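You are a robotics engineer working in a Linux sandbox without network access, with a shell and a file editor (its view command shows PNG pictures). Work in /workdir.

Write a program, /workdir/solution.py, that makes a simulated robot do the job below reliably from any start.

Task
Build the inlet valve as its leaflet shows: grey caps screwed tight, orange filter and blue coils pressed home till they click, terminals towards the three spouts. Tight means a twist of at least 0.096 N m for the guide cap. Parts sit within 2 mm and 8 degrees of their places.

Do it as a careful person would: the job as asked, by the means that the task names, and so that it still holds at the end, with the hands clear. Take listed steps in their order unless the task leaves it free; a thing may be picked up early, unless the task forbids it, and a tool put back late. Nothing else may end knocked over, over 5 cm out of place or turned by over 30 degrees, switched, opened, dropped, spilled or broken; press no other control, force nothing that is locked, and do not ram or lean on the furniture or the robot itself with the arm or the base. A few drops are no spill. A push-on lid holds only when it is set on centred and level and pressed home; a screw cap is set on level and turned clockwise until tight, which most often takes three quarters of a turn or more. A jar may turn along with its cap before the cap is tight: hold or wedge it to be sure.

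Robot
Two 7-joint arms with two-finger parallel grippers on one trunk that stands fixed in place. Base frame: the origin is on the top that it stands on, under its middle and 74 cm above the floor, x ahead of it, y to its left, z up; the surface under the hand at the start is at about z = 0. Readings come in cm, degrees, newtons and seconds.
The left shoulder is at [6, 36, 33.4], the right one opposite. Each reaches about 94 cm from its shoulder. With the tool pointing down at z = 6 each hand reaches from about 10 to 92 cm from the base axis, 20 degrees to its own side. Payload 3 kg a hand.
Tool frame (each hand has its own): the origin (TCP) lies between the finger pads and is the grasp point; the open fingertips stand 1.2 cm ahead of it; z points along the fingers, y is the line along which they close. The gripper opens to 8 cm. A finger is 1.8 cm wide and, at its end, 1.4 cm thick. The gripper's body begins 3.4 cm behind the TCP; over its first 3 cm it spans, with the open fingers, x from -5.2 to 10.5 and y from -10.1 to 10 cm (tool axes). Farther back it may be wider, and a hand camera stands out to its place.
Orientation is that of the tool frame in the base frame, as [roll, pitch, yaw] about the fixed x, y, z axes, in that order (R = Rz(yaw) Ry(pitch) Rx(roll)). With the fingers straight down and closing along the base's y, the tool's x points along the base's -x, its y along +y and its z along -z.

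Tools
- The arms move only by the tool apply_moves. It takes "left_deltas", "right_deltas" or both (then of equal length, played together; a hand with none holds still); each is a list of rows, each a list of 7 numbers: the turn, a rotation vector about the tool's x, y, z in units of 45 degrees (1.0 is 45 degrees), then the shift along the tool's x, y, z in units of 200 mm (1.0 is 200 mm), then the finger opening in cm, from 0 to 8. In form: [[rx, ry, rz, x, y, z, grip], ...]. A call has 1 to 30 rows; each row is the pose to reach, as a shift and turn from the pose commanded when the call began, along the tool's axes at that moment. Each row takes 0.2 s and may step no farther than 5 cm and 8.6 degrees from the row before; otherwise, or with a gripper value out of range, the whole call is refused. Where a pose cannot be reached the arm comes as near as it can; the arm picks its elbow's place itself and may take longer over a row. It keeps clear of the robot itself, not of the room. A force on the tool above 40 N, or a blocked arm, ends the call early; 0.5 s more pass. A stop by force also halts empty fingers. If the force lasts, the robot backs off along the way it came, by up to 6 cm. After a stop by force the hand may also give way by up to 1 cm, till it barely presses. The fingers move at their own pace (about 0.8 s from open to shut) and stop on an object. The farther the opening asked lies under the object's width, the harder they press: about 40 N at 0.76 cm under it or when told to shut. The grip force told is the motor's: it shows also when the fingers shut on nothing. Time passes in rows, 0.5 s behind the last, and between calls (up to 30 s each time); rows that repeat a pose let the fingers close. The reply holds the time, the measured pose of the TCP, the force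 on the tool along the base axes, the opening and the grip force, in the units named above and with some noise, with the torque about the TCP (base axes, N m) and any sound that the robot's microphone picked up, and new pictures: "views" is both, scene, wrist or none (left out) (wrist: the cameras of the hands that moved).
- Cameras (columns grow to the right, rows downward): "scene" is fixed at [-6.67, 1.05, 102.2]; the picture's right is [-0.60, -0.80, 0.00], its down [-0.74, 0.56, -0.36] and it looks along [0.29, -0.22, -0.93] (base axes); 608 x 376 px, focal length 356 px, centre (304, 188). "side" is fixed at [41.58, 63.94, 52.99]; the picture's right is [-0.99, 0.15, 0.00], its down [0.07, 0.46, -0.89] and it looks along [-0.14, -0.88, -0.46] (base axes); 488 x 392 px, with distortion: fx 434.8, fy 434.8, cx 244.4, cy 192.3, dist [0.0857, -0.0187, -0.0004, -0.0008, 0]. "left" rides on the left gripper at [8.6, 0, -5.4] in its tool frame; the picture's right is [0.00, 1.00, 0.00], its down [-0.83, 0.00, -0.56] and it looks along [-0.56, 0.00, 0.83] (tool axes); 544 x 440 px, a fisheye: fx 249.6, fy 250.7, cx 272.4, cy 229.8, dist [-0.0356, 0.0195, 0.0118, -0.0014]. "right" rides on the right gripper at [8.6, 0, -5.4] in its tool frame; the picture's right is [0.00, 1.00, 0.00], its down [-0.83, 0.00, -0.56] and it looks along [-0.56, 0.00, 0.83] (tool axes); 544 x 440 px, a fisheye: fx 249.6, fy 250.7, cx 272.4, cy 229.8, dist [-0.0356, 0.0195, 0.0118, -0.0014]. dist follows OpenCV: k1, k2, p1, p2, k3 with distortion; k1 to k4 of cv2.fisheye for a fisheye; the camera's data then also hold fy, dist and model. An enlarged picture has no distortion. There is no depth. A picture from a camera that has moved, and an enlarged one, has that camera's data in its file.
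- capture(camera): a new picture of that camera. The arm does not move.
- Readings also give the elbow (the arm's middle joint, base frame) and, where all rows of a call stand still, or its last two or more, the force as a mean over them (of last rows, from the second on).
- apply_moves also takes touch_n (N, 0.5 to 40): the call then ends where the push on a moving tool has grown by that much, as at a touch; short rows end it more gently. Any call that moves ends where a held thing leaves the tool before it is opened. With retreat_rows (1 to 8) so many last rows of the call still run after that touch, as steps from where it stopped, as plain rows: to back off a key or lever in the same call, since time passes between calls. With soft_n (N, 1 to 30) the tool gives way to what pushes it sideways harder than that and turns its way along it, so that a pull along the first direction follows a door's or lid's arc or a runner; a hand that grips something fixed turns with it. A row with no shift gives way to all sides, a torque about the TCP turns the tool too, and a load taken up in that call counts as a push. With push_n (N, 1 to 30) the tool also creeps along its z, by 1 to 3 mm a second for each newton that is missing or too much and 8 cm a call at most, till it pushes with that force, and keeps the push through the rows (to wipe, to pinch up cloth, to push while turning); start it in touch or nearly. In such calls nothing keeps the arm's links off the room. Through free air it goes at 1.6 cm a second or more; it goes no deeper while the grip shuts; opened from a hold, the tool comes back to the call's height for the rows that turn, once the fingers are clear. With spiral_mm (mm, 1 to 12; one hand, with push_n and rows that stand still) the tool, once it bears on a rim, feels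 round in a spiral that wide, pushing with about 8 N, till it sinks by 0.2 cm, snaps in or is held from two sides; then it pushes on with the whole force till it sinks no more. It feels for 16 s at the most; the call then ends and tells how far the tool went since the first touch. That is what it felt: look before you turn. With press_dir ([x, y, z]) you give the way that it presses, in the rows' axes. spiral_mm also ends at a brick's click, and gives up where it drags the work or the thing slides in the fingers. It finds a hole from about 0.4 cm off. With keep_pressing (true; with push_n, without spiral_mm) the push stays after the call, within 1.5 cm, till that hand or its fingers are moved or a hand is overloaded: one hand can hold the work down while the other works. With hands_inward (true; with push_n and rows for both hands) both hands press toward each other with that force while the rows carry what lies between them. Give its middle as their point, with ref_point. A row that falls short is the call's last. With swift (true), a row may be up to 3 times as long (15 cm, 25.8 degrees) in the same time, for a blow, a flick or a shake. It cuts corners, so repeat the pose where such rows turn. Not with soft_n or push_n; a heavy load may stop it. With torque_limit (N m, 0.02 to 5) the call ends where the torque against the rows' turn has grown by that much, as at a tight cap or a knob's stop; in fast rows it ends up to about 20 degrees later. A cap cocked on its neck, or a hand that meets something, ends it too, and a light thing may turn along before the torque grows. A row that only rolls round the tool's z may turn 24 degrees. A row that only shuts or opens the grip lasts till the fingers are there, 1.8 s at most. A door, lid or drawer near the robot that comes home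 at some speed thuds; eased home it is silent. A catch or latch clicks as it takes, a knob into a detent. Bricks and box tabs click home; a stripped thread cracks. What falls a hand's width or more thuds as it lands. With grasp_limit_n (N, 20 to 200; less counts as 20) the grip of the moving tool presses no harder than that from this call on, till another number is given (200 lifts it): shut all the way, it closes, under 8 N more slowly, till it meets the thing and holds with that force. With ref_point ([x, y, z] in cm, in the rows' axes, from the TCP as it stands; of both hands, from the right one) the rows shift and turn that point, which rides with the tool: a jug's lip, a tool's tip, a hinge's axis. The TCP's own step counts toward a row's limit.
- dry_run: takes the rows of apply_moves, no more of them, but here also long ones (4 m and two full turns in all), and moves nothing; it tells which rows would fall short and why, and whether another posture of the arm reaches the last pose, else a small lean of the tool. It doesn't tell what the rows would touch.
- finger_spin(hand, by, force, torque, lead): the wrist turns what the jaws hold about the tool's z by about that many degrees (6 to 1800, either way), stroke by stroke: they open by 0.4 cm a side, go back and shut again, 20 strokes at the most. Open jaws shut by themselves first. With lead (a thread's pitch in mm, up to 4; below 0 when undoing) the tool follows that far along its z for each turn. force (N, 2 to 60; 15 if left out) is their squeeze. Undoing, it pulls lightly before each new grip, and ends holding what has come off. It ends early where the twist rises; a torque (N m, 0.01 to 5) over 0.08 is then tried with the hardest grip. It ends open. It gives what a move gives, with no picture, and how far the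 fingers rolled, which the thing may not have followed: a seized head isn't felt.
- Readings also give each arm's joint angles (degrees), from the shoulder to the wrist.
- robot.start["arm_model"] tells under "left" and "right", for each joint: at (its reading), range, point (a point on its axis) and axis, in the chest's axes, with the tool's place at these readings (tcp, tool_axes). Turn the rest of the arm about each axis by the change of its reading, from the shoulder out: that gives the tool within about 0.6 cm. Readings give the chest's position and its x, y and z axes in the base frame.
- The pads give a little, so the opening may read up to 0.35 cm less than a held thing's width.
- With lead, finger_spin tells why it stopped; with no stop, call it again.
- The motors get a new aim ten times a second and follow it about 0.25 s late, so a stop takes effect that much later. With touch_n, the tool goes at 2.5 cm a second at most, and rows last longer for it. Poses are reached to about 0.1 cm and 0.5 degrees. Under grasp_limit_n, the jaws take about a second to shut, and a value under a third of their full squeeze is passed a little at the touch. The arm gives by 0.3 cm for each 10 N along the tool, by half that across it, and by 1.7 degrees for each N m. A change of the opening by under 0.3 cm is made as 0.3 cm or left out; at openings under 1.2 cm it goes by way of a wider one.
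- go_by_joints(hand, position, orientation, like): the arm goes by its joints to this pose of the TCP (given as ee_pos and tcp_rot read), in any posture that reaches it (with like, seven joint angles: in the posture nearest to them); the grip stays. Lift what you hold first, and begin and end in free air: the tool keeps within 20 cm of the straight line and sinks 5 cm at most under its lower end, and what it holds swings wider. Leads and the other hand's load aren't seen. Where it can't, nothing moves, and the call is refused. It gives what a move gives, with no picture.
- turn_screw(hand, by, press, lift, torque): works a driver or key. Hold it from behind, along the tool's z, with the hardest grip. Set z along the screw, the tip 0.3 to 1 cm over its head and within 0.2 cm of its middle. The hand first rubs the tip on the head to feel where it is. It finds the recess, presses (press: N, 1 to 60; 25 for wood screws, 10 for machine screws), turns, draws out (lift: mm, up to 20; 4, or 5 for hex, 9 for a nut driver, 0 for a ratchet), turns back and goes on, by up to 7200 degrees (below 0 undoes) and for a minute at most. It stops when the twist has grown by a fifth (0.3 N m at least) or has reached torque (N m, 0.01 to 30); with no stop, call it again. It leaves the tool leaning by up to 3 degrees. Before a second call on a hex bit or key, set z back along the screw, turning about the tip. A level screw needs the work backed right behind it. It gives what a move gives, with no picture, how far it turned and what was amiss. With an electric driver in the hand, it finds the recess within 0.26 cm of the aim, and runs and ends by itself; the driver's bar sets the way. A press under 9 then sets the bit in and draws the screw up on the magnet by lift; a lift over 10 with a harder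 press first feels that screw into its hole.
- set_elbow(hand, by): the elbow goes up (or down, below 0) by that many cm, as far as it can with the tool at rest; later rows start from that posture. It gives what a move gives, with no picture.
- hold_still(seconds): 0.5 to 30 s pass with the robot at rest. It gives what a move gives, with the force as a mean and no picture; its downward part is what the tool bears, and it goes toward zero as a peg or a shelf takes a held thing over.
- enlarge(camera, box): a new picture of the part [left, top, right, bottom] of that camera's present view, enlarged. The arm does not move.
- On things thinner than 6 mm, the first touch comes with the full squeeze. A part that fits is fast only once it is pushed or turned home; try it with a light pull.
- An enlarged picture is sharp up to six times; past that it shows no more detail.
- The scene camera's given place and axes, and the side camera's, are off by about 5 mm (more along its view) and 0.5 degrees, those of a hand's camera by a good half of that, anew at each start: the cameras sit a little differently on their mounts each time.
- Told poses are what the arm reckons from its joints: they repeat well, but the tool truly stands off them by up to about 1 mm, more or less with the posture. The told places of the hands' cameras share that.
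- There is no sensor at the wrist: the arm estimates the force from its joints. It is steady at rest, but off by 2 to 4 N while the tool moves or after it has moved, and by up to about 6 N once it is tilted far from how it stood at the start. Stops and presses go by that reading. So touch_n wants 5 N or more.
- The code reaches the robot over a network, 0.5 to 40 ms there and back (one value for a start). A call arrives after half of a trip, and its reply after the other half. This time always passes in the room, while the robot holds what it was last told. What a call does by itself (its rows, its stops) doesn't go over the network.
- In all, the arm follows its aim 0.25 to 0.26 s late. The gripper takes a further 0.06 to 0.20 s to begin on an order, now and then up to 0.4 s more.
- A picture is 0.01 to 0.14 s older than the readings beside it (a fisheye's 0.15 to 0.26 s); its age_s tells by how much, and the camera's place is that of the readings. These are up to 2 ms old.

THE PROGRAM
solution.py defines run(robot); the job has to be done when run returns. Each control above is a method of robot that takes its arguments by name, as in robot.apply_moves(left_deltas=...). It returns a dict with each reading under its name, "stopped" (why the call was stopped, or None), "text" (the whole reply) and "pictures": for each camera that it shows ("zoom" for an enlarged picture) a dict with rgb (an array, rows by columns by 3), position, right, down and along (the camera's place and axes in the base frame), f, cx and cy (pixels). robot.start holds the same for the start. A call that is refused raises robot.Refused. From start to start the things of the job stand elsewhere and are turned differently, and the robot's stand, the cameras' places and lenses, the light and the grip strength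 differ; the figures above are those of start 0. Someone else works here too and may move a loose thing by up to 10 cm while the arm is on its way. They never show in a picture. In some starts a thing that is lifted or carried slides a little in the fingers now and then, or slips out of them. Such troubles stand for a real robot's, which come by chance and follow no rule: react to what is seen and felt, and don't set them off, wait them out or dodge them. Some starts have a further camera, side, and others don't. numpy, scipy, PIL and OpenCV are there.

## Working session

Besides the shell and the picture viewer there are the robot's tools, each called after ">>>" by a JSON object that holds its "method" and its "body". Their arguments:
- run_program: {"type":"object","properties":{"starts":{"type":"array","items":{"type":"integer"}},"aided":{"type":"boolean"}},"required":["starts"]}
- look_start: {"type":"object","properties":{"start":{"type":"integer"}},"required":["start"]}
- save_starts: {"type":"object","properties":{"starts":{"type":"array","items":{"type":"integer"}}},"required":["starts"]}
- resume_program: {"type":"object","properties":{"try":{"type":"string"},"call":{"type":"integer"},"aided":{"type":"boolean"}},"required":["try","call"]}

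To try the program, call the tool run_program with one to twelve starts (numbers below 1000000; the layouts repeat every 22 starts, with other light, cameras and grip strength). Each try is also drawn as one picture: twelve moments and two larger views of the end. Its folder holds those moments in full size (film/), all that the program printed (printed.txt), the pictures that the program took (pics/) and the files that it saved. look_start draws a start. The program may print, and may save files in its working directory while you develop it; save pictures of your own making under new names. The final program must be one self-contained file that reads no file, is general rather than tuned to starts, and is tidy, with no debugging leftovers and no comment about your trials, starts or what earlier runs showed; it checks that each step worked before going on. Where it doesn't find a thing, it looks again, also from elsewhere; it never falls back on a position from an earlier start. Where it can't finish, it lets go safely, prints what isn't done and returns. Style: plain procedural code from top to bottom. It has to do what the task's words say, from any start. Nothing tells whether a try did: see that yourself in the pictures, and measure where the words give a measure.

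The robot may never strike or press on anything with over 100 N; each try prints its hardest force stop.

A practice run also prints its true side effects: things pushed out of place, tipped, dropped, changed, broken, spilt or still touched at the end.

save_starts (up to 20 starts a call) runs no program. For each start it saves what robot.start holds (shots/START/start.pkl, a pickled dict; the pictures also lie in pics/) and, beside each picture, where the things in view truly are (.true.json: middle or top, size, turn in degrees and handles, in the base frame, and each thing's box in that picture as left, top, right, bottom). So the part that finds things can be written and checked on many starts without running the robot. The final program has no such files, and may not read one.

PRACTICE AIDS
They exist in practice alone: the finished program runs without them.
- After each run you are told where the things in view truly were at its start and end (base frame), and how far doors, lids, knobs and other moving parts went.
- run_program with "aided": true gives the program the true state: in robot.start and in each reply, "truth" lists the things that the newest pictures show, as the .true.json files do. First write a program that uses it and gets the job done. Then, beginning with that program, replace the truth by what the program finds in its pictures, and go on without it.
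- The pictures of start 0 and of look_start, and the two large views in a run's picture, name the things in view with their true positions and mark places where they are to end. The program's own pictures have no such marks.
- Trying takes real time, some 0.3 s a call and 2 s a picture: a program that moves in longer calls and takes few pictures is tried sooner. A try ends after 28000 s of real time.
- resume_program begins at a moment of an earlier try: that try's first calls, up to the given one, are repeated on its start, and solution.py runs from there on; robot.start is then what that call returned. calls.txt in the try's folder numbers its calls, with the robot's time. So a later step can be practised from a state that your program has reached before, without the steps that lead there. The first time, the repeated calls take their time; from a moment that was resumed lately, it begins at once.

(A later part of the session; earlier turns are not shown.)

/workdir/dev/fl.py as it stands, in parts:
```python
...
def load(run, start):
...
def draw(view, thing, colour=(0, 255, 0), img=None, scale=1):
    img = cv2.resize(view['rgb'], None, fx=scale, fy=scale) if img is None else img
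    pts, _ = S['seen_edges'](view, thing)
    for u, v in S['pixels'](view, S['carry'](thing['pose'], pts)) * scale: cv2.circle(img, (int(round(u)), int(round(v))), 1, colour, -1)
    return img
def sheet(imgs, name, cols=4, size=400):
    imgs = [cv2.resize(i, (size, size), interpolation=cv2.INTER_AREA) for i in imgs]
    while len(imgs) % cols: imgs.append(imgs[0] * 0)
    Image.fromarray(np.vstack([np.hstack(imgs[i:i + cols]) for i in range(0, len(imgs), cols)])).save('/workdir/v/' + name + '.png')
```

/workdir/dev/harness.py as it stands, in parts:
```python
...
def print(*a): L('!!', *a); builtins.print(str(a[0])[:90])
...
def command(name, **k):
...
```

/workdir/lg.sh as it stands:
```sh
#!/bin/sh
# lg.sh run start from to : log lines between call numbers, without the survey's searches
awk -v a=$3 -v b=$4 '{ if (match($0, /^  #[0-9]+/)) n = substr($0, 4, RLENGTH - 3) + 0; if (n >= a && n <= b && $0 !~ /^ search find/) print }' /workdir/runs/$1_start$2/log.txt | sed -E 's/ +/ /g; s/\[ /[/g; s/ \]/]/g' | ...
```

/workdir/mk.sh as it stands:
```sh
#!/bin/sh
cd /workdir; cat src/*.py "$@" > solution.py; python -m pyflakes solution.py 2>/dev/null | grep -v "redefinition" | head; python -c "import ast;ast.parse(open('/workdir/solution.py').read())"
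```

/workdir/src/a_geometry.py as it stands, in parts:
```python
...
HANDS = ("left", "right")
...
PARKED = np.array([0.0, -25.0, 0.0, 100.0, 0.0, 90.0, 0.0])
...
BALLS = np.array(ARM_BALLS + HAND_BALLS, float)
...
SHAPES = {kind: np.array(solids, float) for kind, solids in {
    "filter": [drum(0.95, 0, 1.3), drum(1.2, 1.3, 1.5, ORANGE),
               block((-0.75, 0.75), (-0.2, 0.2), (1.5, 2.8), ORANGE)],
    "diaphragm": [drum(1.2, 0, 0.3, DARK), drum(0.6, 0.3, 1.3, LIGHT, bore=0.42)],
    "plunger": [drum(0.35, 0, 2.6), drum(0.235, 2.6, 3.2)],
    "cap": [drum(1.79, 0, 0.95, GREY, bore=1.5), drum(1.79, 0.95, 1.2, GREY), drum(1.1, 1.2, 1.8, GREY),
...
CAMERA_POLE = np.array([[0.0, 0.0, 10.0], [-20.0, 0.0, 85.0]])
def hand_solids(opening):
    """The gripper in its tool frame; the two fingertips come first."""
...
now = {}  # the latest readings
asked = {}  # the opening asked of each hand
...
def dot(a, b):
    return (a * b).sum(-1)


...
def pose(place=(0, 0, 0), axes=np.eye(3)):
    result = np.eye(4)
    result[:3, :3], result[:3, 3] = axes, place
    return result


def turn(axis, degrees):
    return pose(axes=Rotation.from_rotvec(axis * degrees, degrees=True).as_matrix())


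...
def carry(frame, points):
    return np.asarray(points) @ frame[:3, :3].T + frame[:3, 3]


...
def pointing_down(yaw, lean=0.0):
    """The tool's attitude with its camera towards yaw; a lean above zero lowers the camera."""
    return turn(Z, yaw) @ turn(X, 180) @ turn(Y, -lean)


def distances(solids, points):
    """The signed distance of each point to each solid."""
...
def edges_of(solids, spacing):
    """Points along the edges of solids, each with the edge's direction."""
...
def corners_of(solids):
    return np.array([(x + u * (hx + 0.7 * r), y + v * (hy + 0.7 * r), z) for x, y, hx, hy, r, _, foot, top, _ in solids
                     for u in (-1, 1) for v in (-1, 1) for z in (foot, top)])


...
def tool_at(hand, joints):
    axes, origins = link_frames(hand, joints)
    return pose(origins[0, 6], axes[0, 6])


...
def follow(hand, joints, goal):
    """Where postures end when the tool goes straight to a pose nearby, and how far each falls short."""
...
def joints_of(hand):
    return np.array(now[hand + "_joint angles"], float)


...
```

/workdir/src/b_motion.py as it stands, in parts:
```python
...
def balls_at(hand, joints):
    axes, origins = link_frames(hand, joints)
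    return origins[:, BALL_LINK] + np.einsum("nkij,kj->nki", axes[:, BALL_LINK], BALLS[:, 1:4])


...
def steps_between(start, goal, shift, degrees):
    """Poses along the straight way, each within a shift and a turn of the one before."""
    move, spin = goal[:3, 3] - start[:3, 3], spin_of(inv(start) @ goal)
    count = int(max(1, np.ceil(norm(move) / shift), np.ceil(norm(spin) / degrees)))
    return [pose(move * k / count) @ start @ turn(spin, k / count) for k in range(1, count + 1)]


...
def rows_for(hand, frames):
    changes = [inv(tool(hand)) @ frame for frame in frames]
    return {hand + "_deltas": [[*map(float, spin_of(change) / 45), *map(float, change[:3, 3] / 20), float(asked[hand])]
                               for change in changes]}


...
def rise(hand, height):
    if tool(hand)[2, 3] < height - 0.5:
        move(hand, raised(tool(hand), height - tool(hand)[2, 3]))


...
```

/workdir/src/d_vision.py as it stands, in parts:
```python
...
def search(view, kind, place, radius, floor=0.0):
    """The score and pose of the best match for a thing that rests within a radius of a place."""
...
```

View /workdir/v/a.png

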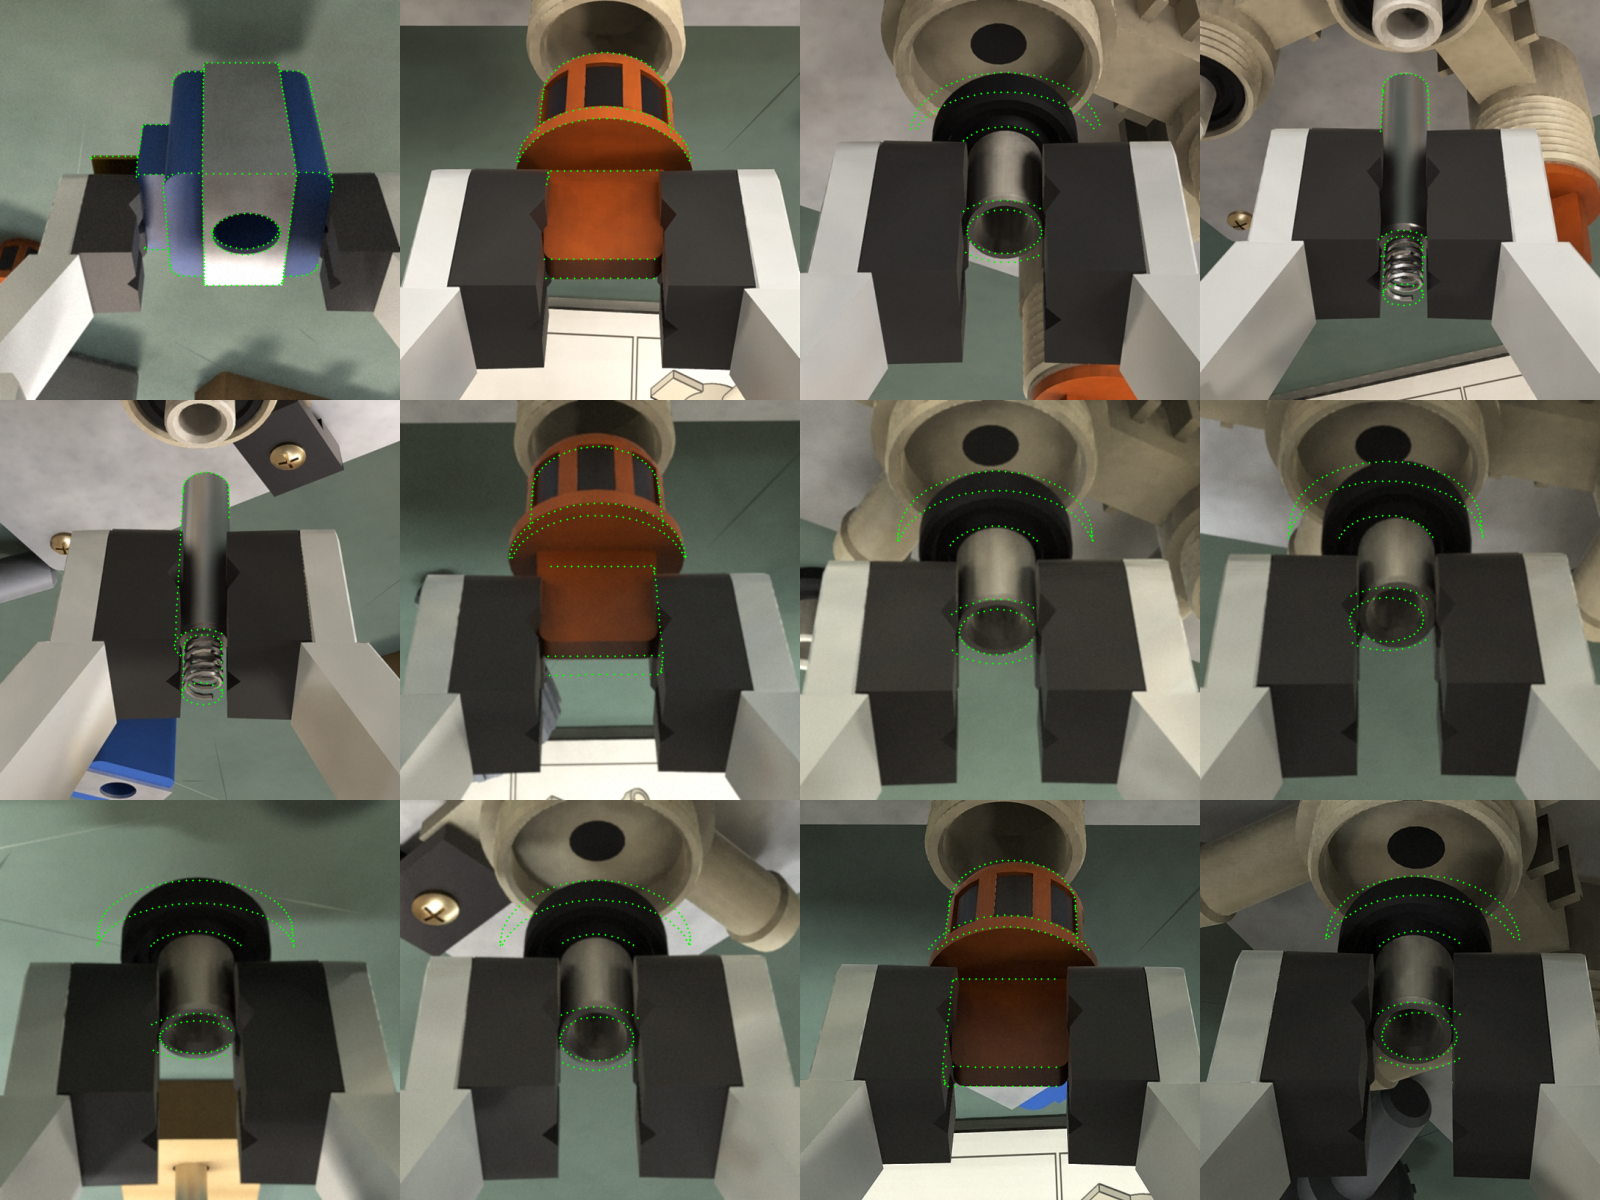

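```bash
cd /workdir && cat > t1.py <<'EOF'
from dev.fl import *
imgs = []
for st, i in ((4, 24), (4, 28), (6, 22), (8, 25), (4, 20), (4, 38), (8, 38), (8, 40)):
    recs, get = load('020', st)
    r = get(i); v = r['views'][0]; t = dict(kind=r['kind'], pose=r['start'].copy())
    imgs.append(draw(v, t))
sheet(imgs, 'a')
EOF
python t1.py; ./lg.sh 020 8 266 284 200;
```

```text
 #266 419s ap r n1 [31.09 -48.63 13.96] q[-163 35 120 174 -54 39 38] F[0.0, -0.1, -1.6] op 2.29 0.0
 #267 422s go r dq 3 [52.46 -35.9 37.98] q[-117 40 124 134 -30 63 4] F[0.4, 0.5, 0.7] op 2.29 0.1
 #268 424s go r dq 2 [36.76 -16. 13.94] q[-70 61 92 156 -75 65 -37] F[1.3, -1.3, -0.2] op 2.29 0.0
 #269 426s ap r n4 [29.89 -20.5 14.07] q[-101 36 117 173 -54 40 -51] F[0.1, -2.3, -0.3] op 2.29 0.0
 search look_at plunger 0.69 [28.13 -21.96 0.62] off 1.48 tilt 90
 fit[38] look_at plunger share 0.00 at [28.13 -21.96 0.62] tilt 90.0 moved [0. 0. 0.] [0. 0. 0.] TRUE [29.5, -21.0, 1.9] tilt 0 yaw 90.0
!! a plunger is no longer where it was
 #273 430s go r dq 2 [29.96 -28.98 10.11] q[-81 21 96 162 -36 58 -37] F[-1.4, 0.8, -0.9] op 2.29 0.1
 #274 431s go r dq 4 [31.8 -33.68 14.54] q[-60 2 75 151 -16 75 -25] F[-1.4, -0.5, -1.4] op 2.29 0.1
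 #275 433s go r dq 1 [33.29 -20.92 39.7] q[-26 -31 39 130 21 110 4] F[-0.7, -1.0, -0.1] op 2.29 0.1
 #276 434s go r dq 2 [33.28 -20.93 32.66] q[-25 -27 42 138 22 99 4] F[-1.4, -0.8, 0.0] op 2.29 0.0
 fit[39] find plunger share 0.17 at [28.52 -5.05 1.6] tilt 0.0 moved [0. 0.12 0.] [0. -0. 0.01] 
TAKE plunger right at [33.41 -20.99 1.9] hold 0 skew 0 lean -0 fits True cost 8.0 open 2.3 way 2 h9 #280 real 617
 #281 439s ap r n1 [33.28 -20.95 32.68] q[-25 -28 42 138 22 99 4] F[-1.5, -0.8, 0.0] op 2.29 0.1
 #282 441s go r dq 3 [52.23 -8.07 27.16] q[-16 -5 42 140 88 37 -29] F[-0.9, 0.8, -0.3] op 2.29 0.0
 #283 444s go r dq 3 [33.34 -20.97 8.93] q[-3 20 39 142 151 -26 -59] F[0.1, 0.5, -0.1] op 2.29 0.0
 search look_at plunger 0.72 [33. -19.86 0.62] off 1.21 tilt 90
 fit[40] look_at plunger share 0.00 at [33. -19.86 0.62] tilt 90.0 moved [0. 0. 0.] [0. 0. 0.] TRUE [33.7, -21.0, 1.9] tilt 0 yaw 90.0
!! a plunger is no longer where it was
```

View /workdir/v/a.png

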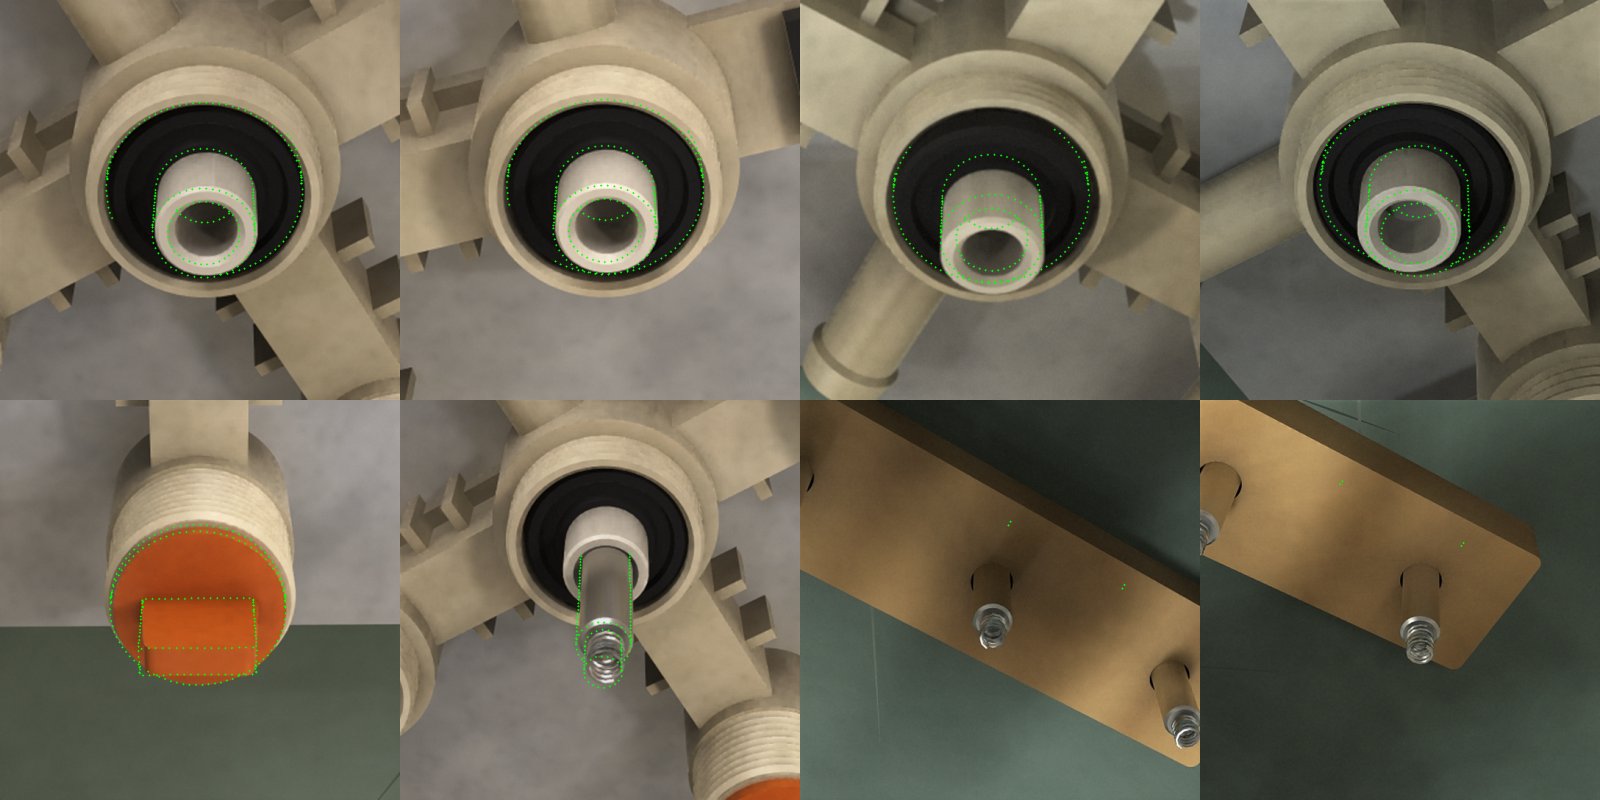

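```bash
cd /workdir && cat > dev/x1.py <<'EOF'

def gj(hand, q):
    q = np.array(q, float)
    for p in np.linspace(joints_of(hand), q, int(np.abs(q - joints_of(hand)).max() / 25) + 2)[1:]:
        f = tool_at(hand, p); a = Rotation.from_matrix(f[:3, :3]).as_euler("xyz", degrees=True)
        command("go_by_joints", hand=hand, position=f[:3, 3].tolist(), orientation=a.tolist(), like=p.tolist())
def run(r):
    global robot
    import time, pickle, os
    robot = r
    now.update(r.start, settled=True)
    print(os.path.exists('/workdir/runs/020_start4/stock.pkl'), os.getcwd())
    for h in HANDS: asked[h] = 3.0
    for h in HANDS: rise(h, 38)
    gj('right', PARKED)
    gj('left', [38, 5, 5, 106, -2, 70, -52])
    out = []; t0 = time.time()
    for centre, azs in (((6, -36), (0, 40, 75)), ((0, 0), (0, -50, 50))):
        for az in azs:
            d = turn(Z, az)[:3, 0]
            for z in (2.5, 8, 14, 24):
                for yaw in (0, 45, 90, 135, 180):
                    base = np.array([*centre, z])
                    frames = [pose(base + 27 * d + 10 * Z) @ pointing_down(yaw)] + [pose(base + (26 - .7 * k) * d) @ pointing_down(yaw) for k in range(28)]
                    t = time.time()
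                    try: text = r.dry_run(**rows_for('left', frames))['text']
                    except r.Refused as e: text = 'REF ' + str(e)
                    out.append((centre, az, z, yaw, frames, text, time.time() - t))
    pickle.dump((joints_of('left'), out), open('probe.pkl', 'wb'))
    print(time.time() - t0)
EOF
./mk.sh dev/x1.py
```

```text
(no output)
```

>>> {"method": "run_program", "body": {"starts": [8], "aided": true}}

```text
start 8: the program ran to its end; ended at 12 s after 128 calls; force stops 0; side effects: none; picture: runs/023_start8/film.png
truly, at the start (base frame, cm): valve diaphragm middle [39.8, -14.4, 0.7], turned -177.0 degrees; valve plunger middle [25.3, -21.0, 1.9], turned 90.0 degrees; valve diaphragm middle [19.4, -27.3, 0.7], turned 86.0 degrees; valve plunger middle [29.5, -21.0, 1.9], turned 90.0 degrees; valve diaphragm middle [23.2, -32.0, 0.7], turned -47.0 degrees; valve plunger middle [33.7, -21.0, 1.9], turned 90.0 degrees; guide cap middle [15.8, -56.9, 1.3], turned 56.0 degrees; valve coil middle [18.2, -44.0, 1.4], turned -90.0 degrees; guide cap middle [24.5, -52.0, 1.8], turned 34.0 degrees; valve coil middle [45.6, -42.6, 1.4], turned 138.0 degrees; guide cap middle [42.4, -35.1, 1.3], turned -27.0 degrees; valve coil middle [45.0, -52.4, 1.4], turned 171.0 degrees; inlet filter middle [40.7, -18.8, 1.4], turned -107.0 degrees; valve leaflet middle [61.4, -41.6, 13.3], turned -85.0 degrees; blue plug middle [32.4, -8.2, 3.1], turned 90.0 degrees; brown plug middle [28.6, -8.2, 3.1], turned 90.0 degrees
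truly, at the end (base frame, cm): valve diaphragm middle [39.8, -14.4, 0.7], turned -177.0 degrees; valve plunger middle [25.3, -21.0, 1.9], turned 90.0 degrees; valve diaphragm middle [19.4, -27.3, 0.7], turned 86.0 degrees; valve plunger middle [29.5, -21.0, 1.9], turned 90.0 degrees; valve diaphragm middle [23.2, -32.0, 0.7], turned -47.0 degrees; valve plunger middle [33.7, -21.0, 1.9], turned 90.0 degrees; guide cap middle [15.8, -56.9, 1.3], turned 56.0 degrees; valve coil middle [18.2, -44.0, 1.4], turned -90.0 degrees; guide cap middle [24.5, -52.0, 1.8], turned 34.0 degrees; valve coil middle [45.6, -42.6, 1.4], turned 138.0 degrees; guide cap middle [42.4, -35.1, 1.3], turned -27.0 degrees; valve coil middle [45.0, -52.4, 1.4], turned 171.0 degrees; inlet filter middle [40.7, -18.8, 1.4], turned -107.0 degrees; blue plug middle [32.4, -8.2, 3.1], turned 90.0 degrees; brown plug middle [28.6, -8.2, 3.1], turned 90.0 degrees; green plug middle [24.8, -8.2, 3.1], turned 90.0 degrees
True /workdir/runs/023_start8
117.74405336380005
```

```bash
cd /workdir && cat > t2.py <<'EOF'
from dev.fl import *
import re
globals().update(S)
q0, out = pickle.load(open('runs/023_start8/probe.pkl', 'rb'))
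solids, pts = hand_solids(3.0), None
pts = np.vstack([edges_of(solids, 0.4)[:, :3], corners_of(solids)])
for centre, az, z, yaw, frames, text, t in out:
    m = re.search(r'\(row (\d+): ([^;]*); short by ([\d.]+) cm', text)
    if not m: print(centre, az, z, yaw, text[:80]); continue
    k = int(m[1]) - 1; short = float(m[3]); d = turn(Z, az)[:3, 0]
    f = pose(short * d) @ frames[k]
    q = q0[None]
    cur = tool_at('left', q0)
    for g in frames[:k + 1]:
        for s in steps_between(cur, g, 3, 10): q = follow('left', q, s)[0]
        cur = g
    P = carry(f, pts); D = distances(SHAPES['stand'], P); i, j = np.unravel_index(D.argmin(), D.shape)
    c = balls_at('left', q)[0]; o = balls_at('right', PARKED)[0]
    par = cdist(c, o) - BALLS[:, 4][:, None] - BALLS[:, 4]; a, b = np.unravel_index(par.argmin(), par.shape)
    pole = CAMERA_POLE[1] - CAMERA_POLE[0]; al = np.clip(dot(P - CAMERA_POLE[0], pole) / dot(pole, pole), 0, 1)
    print(centre[1], az, z, yaw, f"r{norm(f[:2,3]-centre):.1f}", m[2].replace('the arm would meet ', '')[:22], f'k{k}', f'stand {D.min():.1f} s{j}', pts[i].round(0).astype(int), f'balls {par.min():.1f} {a},{b}' if centre[1] else f'pole {norm(P - CAMERA_POLE[0] - al[:, None] * pole, axis=1).min():.1f}')
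EOF
python t2.py | sed -E 's/ +/ /g'
```

```text
-36 0 2.5 0 r15.3 the robot's body k17 stand 3.5 s2 [ -5 0 -10] balls 4.0 24,2
-36 0 2.5 45 r16.8 the robot's body k15 stand 2.9 s1 [-3 -9 -3] balls 3.8 27,3
-36 0 2.5 90 r20.5 the robot's body k10 stand 3.5 s1 [ 0 -10 -3] balls 4.4 29,3
-36 0 2.5 135 r17.6 the other arm k14 stand 3.5 s1 [ 3 -9 -3] balls 4.5 27,3
-36 0 2.5 180 r21.0 the robot's body k9 stand 3.8 s1 [11 0 -4] balls 5.9 39,3
-36 0 8 0 r15.4 the robot's body k17 stand 3.6 s2 [-5 0 -5] balls 2.8 38,3
-36 0 8 45 r16.9 the robot's body k15 stand 3.1 s2 [-3 -9 -3] balls 3.0 29,3
-36 0 8 90 r20.3 the robot's body k10 stand 3.5 s2 [ 0 -10 -3] balls 3.1 29,3
-36 0 8 135 r16.9 the robot's body k15 stand 3.1 s2 [ 3 -9 -3] balls 3.0 29,3
-36 0 8 180 r21.0 the robot's body k9 stand 3.8 s2 [11 0 -4] balls 3.7 39,3
-36 0 14 0 r17.6 the other arm k14 stand 7.4 s2 [-5 0 -5] balls 4.9 38,2
-36 0 14 45 r17.6 the other arm k14 stand 5.0 s2 [-3 -9 -3] balls 3.7 29,2
-36 0 14 90 r17.6 the other arm k14 stand 3.5 s2 [ 0 -10 -3] balls 0.3 29,2
-36 0 14 135 r18.3 the other arm k13 stand 5.5 s2 [ 3 -9 -3] balls 4.3 29,2
-36 0 14 180 r18.3 the other arm k13 stand 4.0 s2 [11 0 -4] balls 1.0 39,2
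-36 0 24 0 r12.7 the other arm k21 stand 10.3 s2 [-1 -2 1] balls 0.7 38,4
-36 0 24 45 r14.8 the other arm k18 stand 10.4 s2 [-1 -3 1] balls -0.1 29,5
-36 0 24 90 r17.1 the other arm k15 stand 11.6 s2 [ 0 -3 1] balls 0.2 29,4
-36 0 24 135 r15.5 the other arm k17 stand 10.8 s2 [ 1 -3 1] balls 0.6 29,0
-36 0 24 180 r17.9 the other arm k14 stand 13.7 s2 [ 1 -2 1] balls 1.2 39,4
-36 40 2.5 0 r17.0 the robot's body k15 stand 3.7 s1 [-3 9 -3] balls 3.7 23,5
-36 40 2.5 45 r15.7 the robot's body k17 stand 3.8 s2 [ -5 -2 -10] balls 2.6 23,5
-36 40 2.5 90 r17.7 the robot's body k14 stand 3.0 s1 [ -2 -10 -3] balls 4.0 27,3
-36 40 2.5 135 r20.7 the robot's body k10 stand 3.6 s1 [ 1 -10 -3] balls 4.4 29,3
-36 40 2.5 180 r17.5 the robot's body k14 stand 3.5 s2 [11 -2 -8] balls 4.3 23,5
-36 40 8 0 r16.0 the robot's body k16 stand 3.1 s2 [-3 9 -3] balls 1.5 23,5
-36 40 8 45 r15.7 the robot's body k17 stand 3.8 s2 [-5 -2 -5] balls 0.9 23,5
-36 40 8 90 r17.8 the robot's body k14 stand 3.2 s2 [ -2 -10 -3] balls 2.8 23,5
-36 40 8 135 r20.6 the robot's body k10 stand 3.7 s2 [ 1 -10 -3] balls 3.1 29,3
-36 40 8 180 r17.5 the robot's body k14 stand 3.5 s2 [11 -2 -6] balls 2.8 23,5
-36 40 14 0 r14.7 the other arm k18 stand 4.0 s2 [-3 9 -3] balls 0.2 24,5
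-36 40 14 45 r14.8 the other arm k18 stand 5.5 s2 [-5 -1 -5] balls 0.2 24,5
-36 40 14 90 r14.7 the other arm k18 stand 3.4 s2 [-3 -9 -3] balls -0.3 27,5
-36 40 14 135 r16.9 the other arm k15 stand 3.4 s2 [ 1 -10 -3] balls -0.3 29,2
-36 40 14 180 r14.7 the other arm k18 stand 4.0 s2 [ 3 -9 -3] balls 0.2 24,5
-36 40 24 0 r14.6 the other arm k18 stand 10.4 s2 [-1 3 1] balls -0.7 38,5
-36 40 24 45 r14.3 the other arm k19 stand 11.1 s2 [-1 -2 1] balls -0.5 38,5
-36 40 24 90 r20.1 the other arm k10 stand 13.9 s2 [-1 -3 1] balls 0.4 29,5
-36 40 24 135 r18.7 the other arm k12 stand 12.7 s2 [ 1 -3 1] balls -0.3 29,5
-36 40 24 180 r19.5 the other arm k11 stand 13.6 s2 [ 1 -3 1] balls 0.4 39,5
-36 75 2.5 0 r20.4 the robot's body k10 stand 3.2 s0 [ -2 -10 -3] balls 3.9 23,5
-36 75 2.5 45 r15.8 the other arm k17 stand 3.5 s2 [ -5 2 -10] balls -0.2 23,5
-36 75 2.5 90 r15.8 the other arm k17 stand 3.6 s2 [ -5 -2 -10] balls -0.2 23,5
-36 75 2.5 135 r19.0 the robot's body k12 stand 2.9 s3 [ -2 -10 -3] balls 2.7 23,5
-36 75 2.5 180 r20.4 the robot's body k10 stand 3.2 s0 [ 2 10 -3] balls 3.9 23,5
-36 75 8 0 r20.4 the robot's body k10 stand 3.2 s0 [ -2 -10 -3] balls 2.3 23,5
-36 75 8 45 r18.3 the other arm k13 stand 5.2 s0 [ 2 -10 -3] balls 0.3 23,5
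-36 75 8 90 r18.3 the other arm k13 stand 4.4 s0 [11 -2 -4] balls 0.3 23,5
-36 75 8 135 r19.0 the robot's body k12 stand 3.1 s2 [ -2 -10 -3] balls 0.9 23,5
-36 75 8 180 r20.4 the robot's body k10 stand 3.2 s0 [ 2 10 -3] balls 2.3 23,5
-36 75 14 0 r19.0 the other arm k12 stand 4.0 s2 [-2 10 -3] balls 0.6 26,5
-36 75 14 45 r19.0 the other arm k12 stand 7.0 s0 [ 2 -10 -3] balls 0.9 24,5
-36 75 14 90 r19.0 the other arm k12 stand 7.0 s0 [11 -2 -4] balls 0.9 24,5
-36 75 14 135 r18.9 the other arm k12 stand 4.6 s2 [ -2 -10 -3] balls 0.5 27,5
-36 75 14 180 r18.9 the other arm k12 stand 4.0 s2 [ 2 -10 -3] balls 0.6 27,5
-36 75 24 0 r23.7 the other arm k5 stand 13.2 s0 [-1 -3 1] balls 0.9 37,5
-36 75 24 45 r19.4 the other arm k11 stand 13.8 s2 [-1 3 1] balls 0.9 38,5
-36 75 24 90 r19.1 the other arm k12 stand 14.2 s2 [-1 -3 1] balls 0.3 38,5
-36 75 24 135 r23.8 the other arm k5 stand 14.2 s0 [1 3 1] balls 1.1 29,5
-36 75 24 180 r23.0 the other arm k6 stand 13.5 s0 [1 3 1] balls 0.3 29,5
0 0 2.5 0 r8.6 the robot's body k27 stand -4.1 s0 [-5 0 -5] pole 3.9
0 0 2.5 45 r8.5 the robot's body k27 stand -3.5 s0 [-3 -4 -3] pole 3.6
0 0 2.5 90 r13.6 the robot's body k20 stand -4.1 s0 [ 0 -10 -3] pole 4.0
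0 0 2.5 135 r8.6 the robot's body k27 stand -3.4 s0 [ 3 -4 -3] pole 3.9
0 0 2.5 180 r14.1 the robot's body k19 stand -4.0 s0 [11 0 -4] pole 3.5
(0, 0) 0 8 0 every row is in reach
(0, 0) 0 8 45 every row is in reach
0 0 8 90 r11.5 the robot's body k23 stand -0.6 s0 [-3 -9 -3] pole 1.6
(0, 0) 0 8 135 every row is in reach
0 0 8 180 r11.8 the robot's body k22 stand -0.2 s0 [ 7 -2 -4] pole 1.6
(0, 0) 0 14 0 every row is in reach
(0, 0) 0 14 45 every row is in reach
0 0 14 90 r10.2 the robot's body k25 stand 0.8 s0 [-1 -3 1] pole 1.9
(0, 0) 0 14 135 every row is in reach
0 0 14 180 r10.4 the robot's body k24 stand 2.2 s0 [ 1 -2 1] pole 1.8
(0, 0) 0 24 0 every row is in reach
(0, 0) 0 24 45 every row is in reach
0 0 24 90 r8.0 the robot's body k28 stand 10.8 s0 [-1 -3 1] pole 2.4
(0, 0) 0 24 135 every row is in reach
0 0 24 180 r8.2 the robot's body k27 stand 10.8 s0 [ 1 -2 1] pole 2.3
0 -50 2.5 0 r8.8 the robot's body k26 stand -4.4 s0 [-3 -7 -3] pole 3.7
0 -50 2.5 45 r14.8 the robot's body k18 stand -1.8 s0 [ 2 -10 -3] pole 5.0
0 -50 2.5 90 r8.2 the robot's body k27 stand -3.7 s0 [ 7 -2 -4] pole 3.7
0 -50 2.5 135 r35.5 the robot's body k1 stand 2.2 s2 [ 2 -10 -10] pole 24.8
0 -50 2.5 180 r9.5 the robot's body k26 stand -4.0 s0 [ 3 7 -3] pole 4.1
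(0, 0) -50 8 0 every row is in reach
0 -50 8 45 r11.9 the robot's body k22 stand -0.6 s0 [ -2 -10 -3] pole 1.9
(0, 0) -50 8 90 every row is in reach
0 -50 8 135 r29.9 the robot's body k1 stand 1.8 s2 [ 0 -10 -3] pole 19.3
(0, 0) -50 8 180 every row is in reach
(0, 0) -50 14 0 every row is in reach
0 -50 14 45 r11.3 the robot's body k23 stand 1.7 s0 [ 1 -3 1] pole 2.4
0 -50 14 90 r28.1 the other arm k0 stand 13.1 s2 [-1 -3 1] pole 22.8
0 -50 14 135 r30.5 the other arm k0 stand 12.6 s2 [ 1 -3 1] pole 22.7
(0, 0) -50 14 180 every row is in reach
0 -50 24 0 r24.4 the other arm k4 stand 13.5 s2 [-1 3 1] pole 19.5
0 -50 24 45 r8.9 the robot's body k26 stand 10.8 s0 [ 0 -3 1] pole 2.0
0 -50 24 90 r27.9 the other arm k0 stand 21.2 s2 [-1 -3 1] pole 24.1
0 -50 24 135 r29.7 the other arm k0 stand 20.9 s2 [ 0 -3 1] pole 23.8
0 -50 24 180 r35.9 the other arm k1 stand 13.7 s2 [ 1 -3 1] pole 30.2
0 50 2.5 0 r34.7 joint 2, 4 at its end k0 stand 7.2 s6 [-5 -2 -5] pole 26.7
0 50 2.5 45 r34.7 joint 2, 4 at its end k0 stand 2.7 s6 [ -2 -10 -3] pole 30.2
0 50 2.5 90 r34.8 joint 4 at its end (1 k0 stand 3.5 s6 [ 2 -10 -3] pole 27.8
0 50 2.5 135 r34.8 joint 4 at its end (1 k0 stand 2.9 s6 [11 -2 -4] pole 25.2
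0 50 2.5 180 r34.6 joint 2, 4 at its end k0 stand 3.9 s6 [11 2 -4] pole 26.6
0 50 8 0 r32.9 joint 2, 4 at its end k0 stand 9.6 s6 [-3 -9 -3] pole 26.1
0 50 8 45 r32.8 joint 2, 4 at its end k0 stand 7.6 s6 [ -2 -10 -3] pole 29.3
0 50 8 90 r32.8 joint 2, 4 at its end k0 stand 8.1 s6 [ 2 -10 -3] pole 26.6
0 50 8 135 r32.8 joint 2, 4 at its end k0 stand 7.9 s6 [11 -2 -4] pole 24.2
0 50 8 180 r32.8 joint 2, 4 at its end k0 stand 8.7 s6 [11 2 -4] pole 26.0
0 50 14 0 r30.8 the robot's body k0 stand 12.9 s6 [-1 -3 1] pole 25.4
0 50 14 45 r30.0 joint 2, 4 at its end k0 stand 12.6 s6 [ 0 -3 1] pole 27.7
0 50 14 90 r30.0 joint 2, 4 at its end k0 stand 12.8 s6 [ 1 -3 1] pole 24.7
0 50 14 135 r30.2 joint 4 at its end (1 k0 stand 13.9 s6 [11 -1 -4] pole 22.8
0 50 14 180 r30.0 joint 2, 4 at its end k0 stand 12.9 s6 [1 3 1] pole 24.6
0 50 24 0 r30.1 joint 2, 4 at its end k1 stand 12.9 s6 [-1 -3 1] pole 24.7
0 50 24 45 r30.0 joint 2, 4 at its end k1 stand 12.6 s6 [ 0 -3 1] pole 27.7
0 50 24 90 r30.3 joint 2, 4 at its end k1 stand 12.8 s6 [ 1 -3 1] pole 25.0
0 50 24 135 r30.0 joint 2, 4 at its end k1 stand 13.9 s6 [11 0 -4] pole 22.6
0 50 24 180 r30.1 joint 2, 4 at its end k1 stand 12.9 s6 [1 3 1] pole 24.7
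```

```bash
cd /workdir && ./lg.sh 020 8 102 110 170; ./lg.sh 020 8 189 208 250; grep -h -o "stopped[^|]*" runs/020_start*/log.txt | sed -E 's/row [0-9]+//' | cut -c1-150 | sort | uniq -c | sort -rn | head
```

```text
 #104 181s ap r n1 [39.7 -14.33 13.99] q[-49 -25 89 153 45 37 -89] F[-0.7, -1.0, 0.5] op 2.81 0.0
 #105 185s ap r n10 {'touch_n': 8} [39.82 -14.3 4.9] q[-81 -30 126 149 64 27 -102] F[-1.1, 0.0, -0.2] op 2.81 0.0
 #106 187s ap r n4 {'touch_n': 8} [39.66 -14.23 1.93] q[-87 -35 134 146 73 26 -109] F[0.5, -1.1, 0.2] op 2.81 0.1
 #107 188s ap r n1 {'grasp_limit_n': 20} [39.67 -14.23 1.92] q[-87 -35 134 146 73 26 -109] F[0.5, -1.1, 0.3] op 0.81 0.0
 #108 189s ap r n1 [39.67 -14.23 1.91] q[-87 -35 134 146 73 26 -109] F[0.4, -1.0, 0.4] op 2.81 0.0
!! the fingers did not close on the diaphragm
 #110 193s ap r n11 [39.72 -14.28 12.] q[-57 -21 98 153 45 31 -89] F[0.6, -1.0, -0.7] op 2.81 0.1
TAKE diaphragm right at [39.73 -14.3 0.65] hold 0 skew 0 lean -0 fits True cost 4.4 open 2.8 way 2 h14 #110 real 288
 #190 292s ap r n1 [33.07 -63.88 13.97] q[-126 -50 89 152 68 55 28] F[0.0, -1.2, 0.4] op 2.81 0.0
 #191 296s ap r n10 {'touch_n': 8} [32.98 -63.84 4.89] q[-141 -51 111 149 83 47 20] F[-0.4, -0.2, 0.9] op 2.81 0.0
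 #192 297s ap r n3 {'touch_n': 8} [33.02 -63.8 1.88] q[-145 -54 117 147 88 46 17] F[-0.3, 0.9, 0.9] op 2.81 0.0
 #193 299s ap r n1 {'grasp_limit_n': 20} [33.01 -63.83 1.9] q[-145 -54 117 147 88 46 17] F[-0.6, 0.6, 0.1] op 0.63 13.3
 #194 300s ap r n2 [32.98 -63.89 3.92] q[-143 -52 113 148 85 47 19] F[-0.4, -1.8, -0.2] op 0.89 0.0
 #195 302s ap r n4 [33.05 -63.83 14.06] q[-126 -49 89 153 67 55 28] F[-1.0, -1.4, -0.6] op 0.89 0.1
INSERT ('diaphragm', 0.0, 5.2) #195
 #196 306s go r dq 1 [29.11 -44.92 12.01] q[-88 11 75 154 156 -26 -66] F[0.2, -0.2, 0.5] op 0.89 0.0
 fit[29] seen_shift valve share 0.70 at [32.41 -43.31 2.16] tilt 0.1 moved [0.01 0.02 -0.01] [-0. 0.01 -0.01] 
 #199 308s ap r n3 [31. -38.06 12.01] q[-73 13 77 154 152 -27 -45] F[-1.2, 0.4, 0.2] op 0.89 0.0
 #200 310s ap r n6 {'touch_n': 8} [30.98 -38.06 6.68] q[-45 18 53 156 132 -19 -22] F[0.1, 0.5, 0.9] op 0.89 0.1
 fit[30] look_at_held diaphragm share 0.00 at [30.97 -38.1 5.45] tilt 0.1 moved [-0. 0. -0.] [-0. -0. 0.] TRUE [31.0, -43.5, 3.8] tilt 0 yaw 110.0
 goal [31.02 -38.08 5.05]
 #203 312s ap r n1 {'touch_n': 8} [31.02 -38.12 6.07] q[-42 18 50 156 130 -18 -19] F[-1.1, 1.3, -0.5] op 0.89 0.1
 #204 315s ap r n10 {'touch_n': 6} [31. -38. 4.91] q[-34 19 43 157 125 -16 -13] F[-0.1, 0.1, 1.4] op 0.89 0.1
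 LEFT diaphragm [-0.02 0.08 -0.14]
 #205 316s ap r n1 [31.01 -38. 4.9] q[-33 19 43 157 125 -16 -12] F[-0.2, 0.4, 0.4] op 1.78 0.2
 #206 317s ap r n2 [31.02 -38.1 6.97] q[-45 18 53 156 132 -20 -22] F[-0.6, -0.8, -0.5] op 1.78 0.1
 #207 318s ap r n2 [31.1 -38.06 11.9] q[-71 13 76 153 151 -27 -44] F[-0.2, -1.0, -0.2] op 1.78 0.0
 fit[31] sits_right diaphragm share 0.48 at [31. -38.06 3.93] tilt 3.3 moved [-0.01 0.04 0.13] [-3.24 0.85 -0.02] TRUE [31.0, -43.5, 3.8] tilt 0 yaw 110.0
TAKE diaphragm left at [19.1 -27.08 0.65] hold 0 skew 0 lean -0 fits False cost 5.7 open 2.8 way 3 h14 #209 real 451
      6 stopped in  (right hand): the force on the tool changed by as much as was asked; the commanded pose now lies on the row's line, as far along as the to
      4 stopped in  (left hand): the force on the tool changed by as much as was asked; the commanded pose now lies on the row's line, as far along as the too
      2 stopped in  (right hand): it sank and bears again, or is held from two sides; the commanded pose is now the measured one
      1 stopped in  (left hand): it sank and bears again, or is held from two sides; the commanded pose is now the measured one
```

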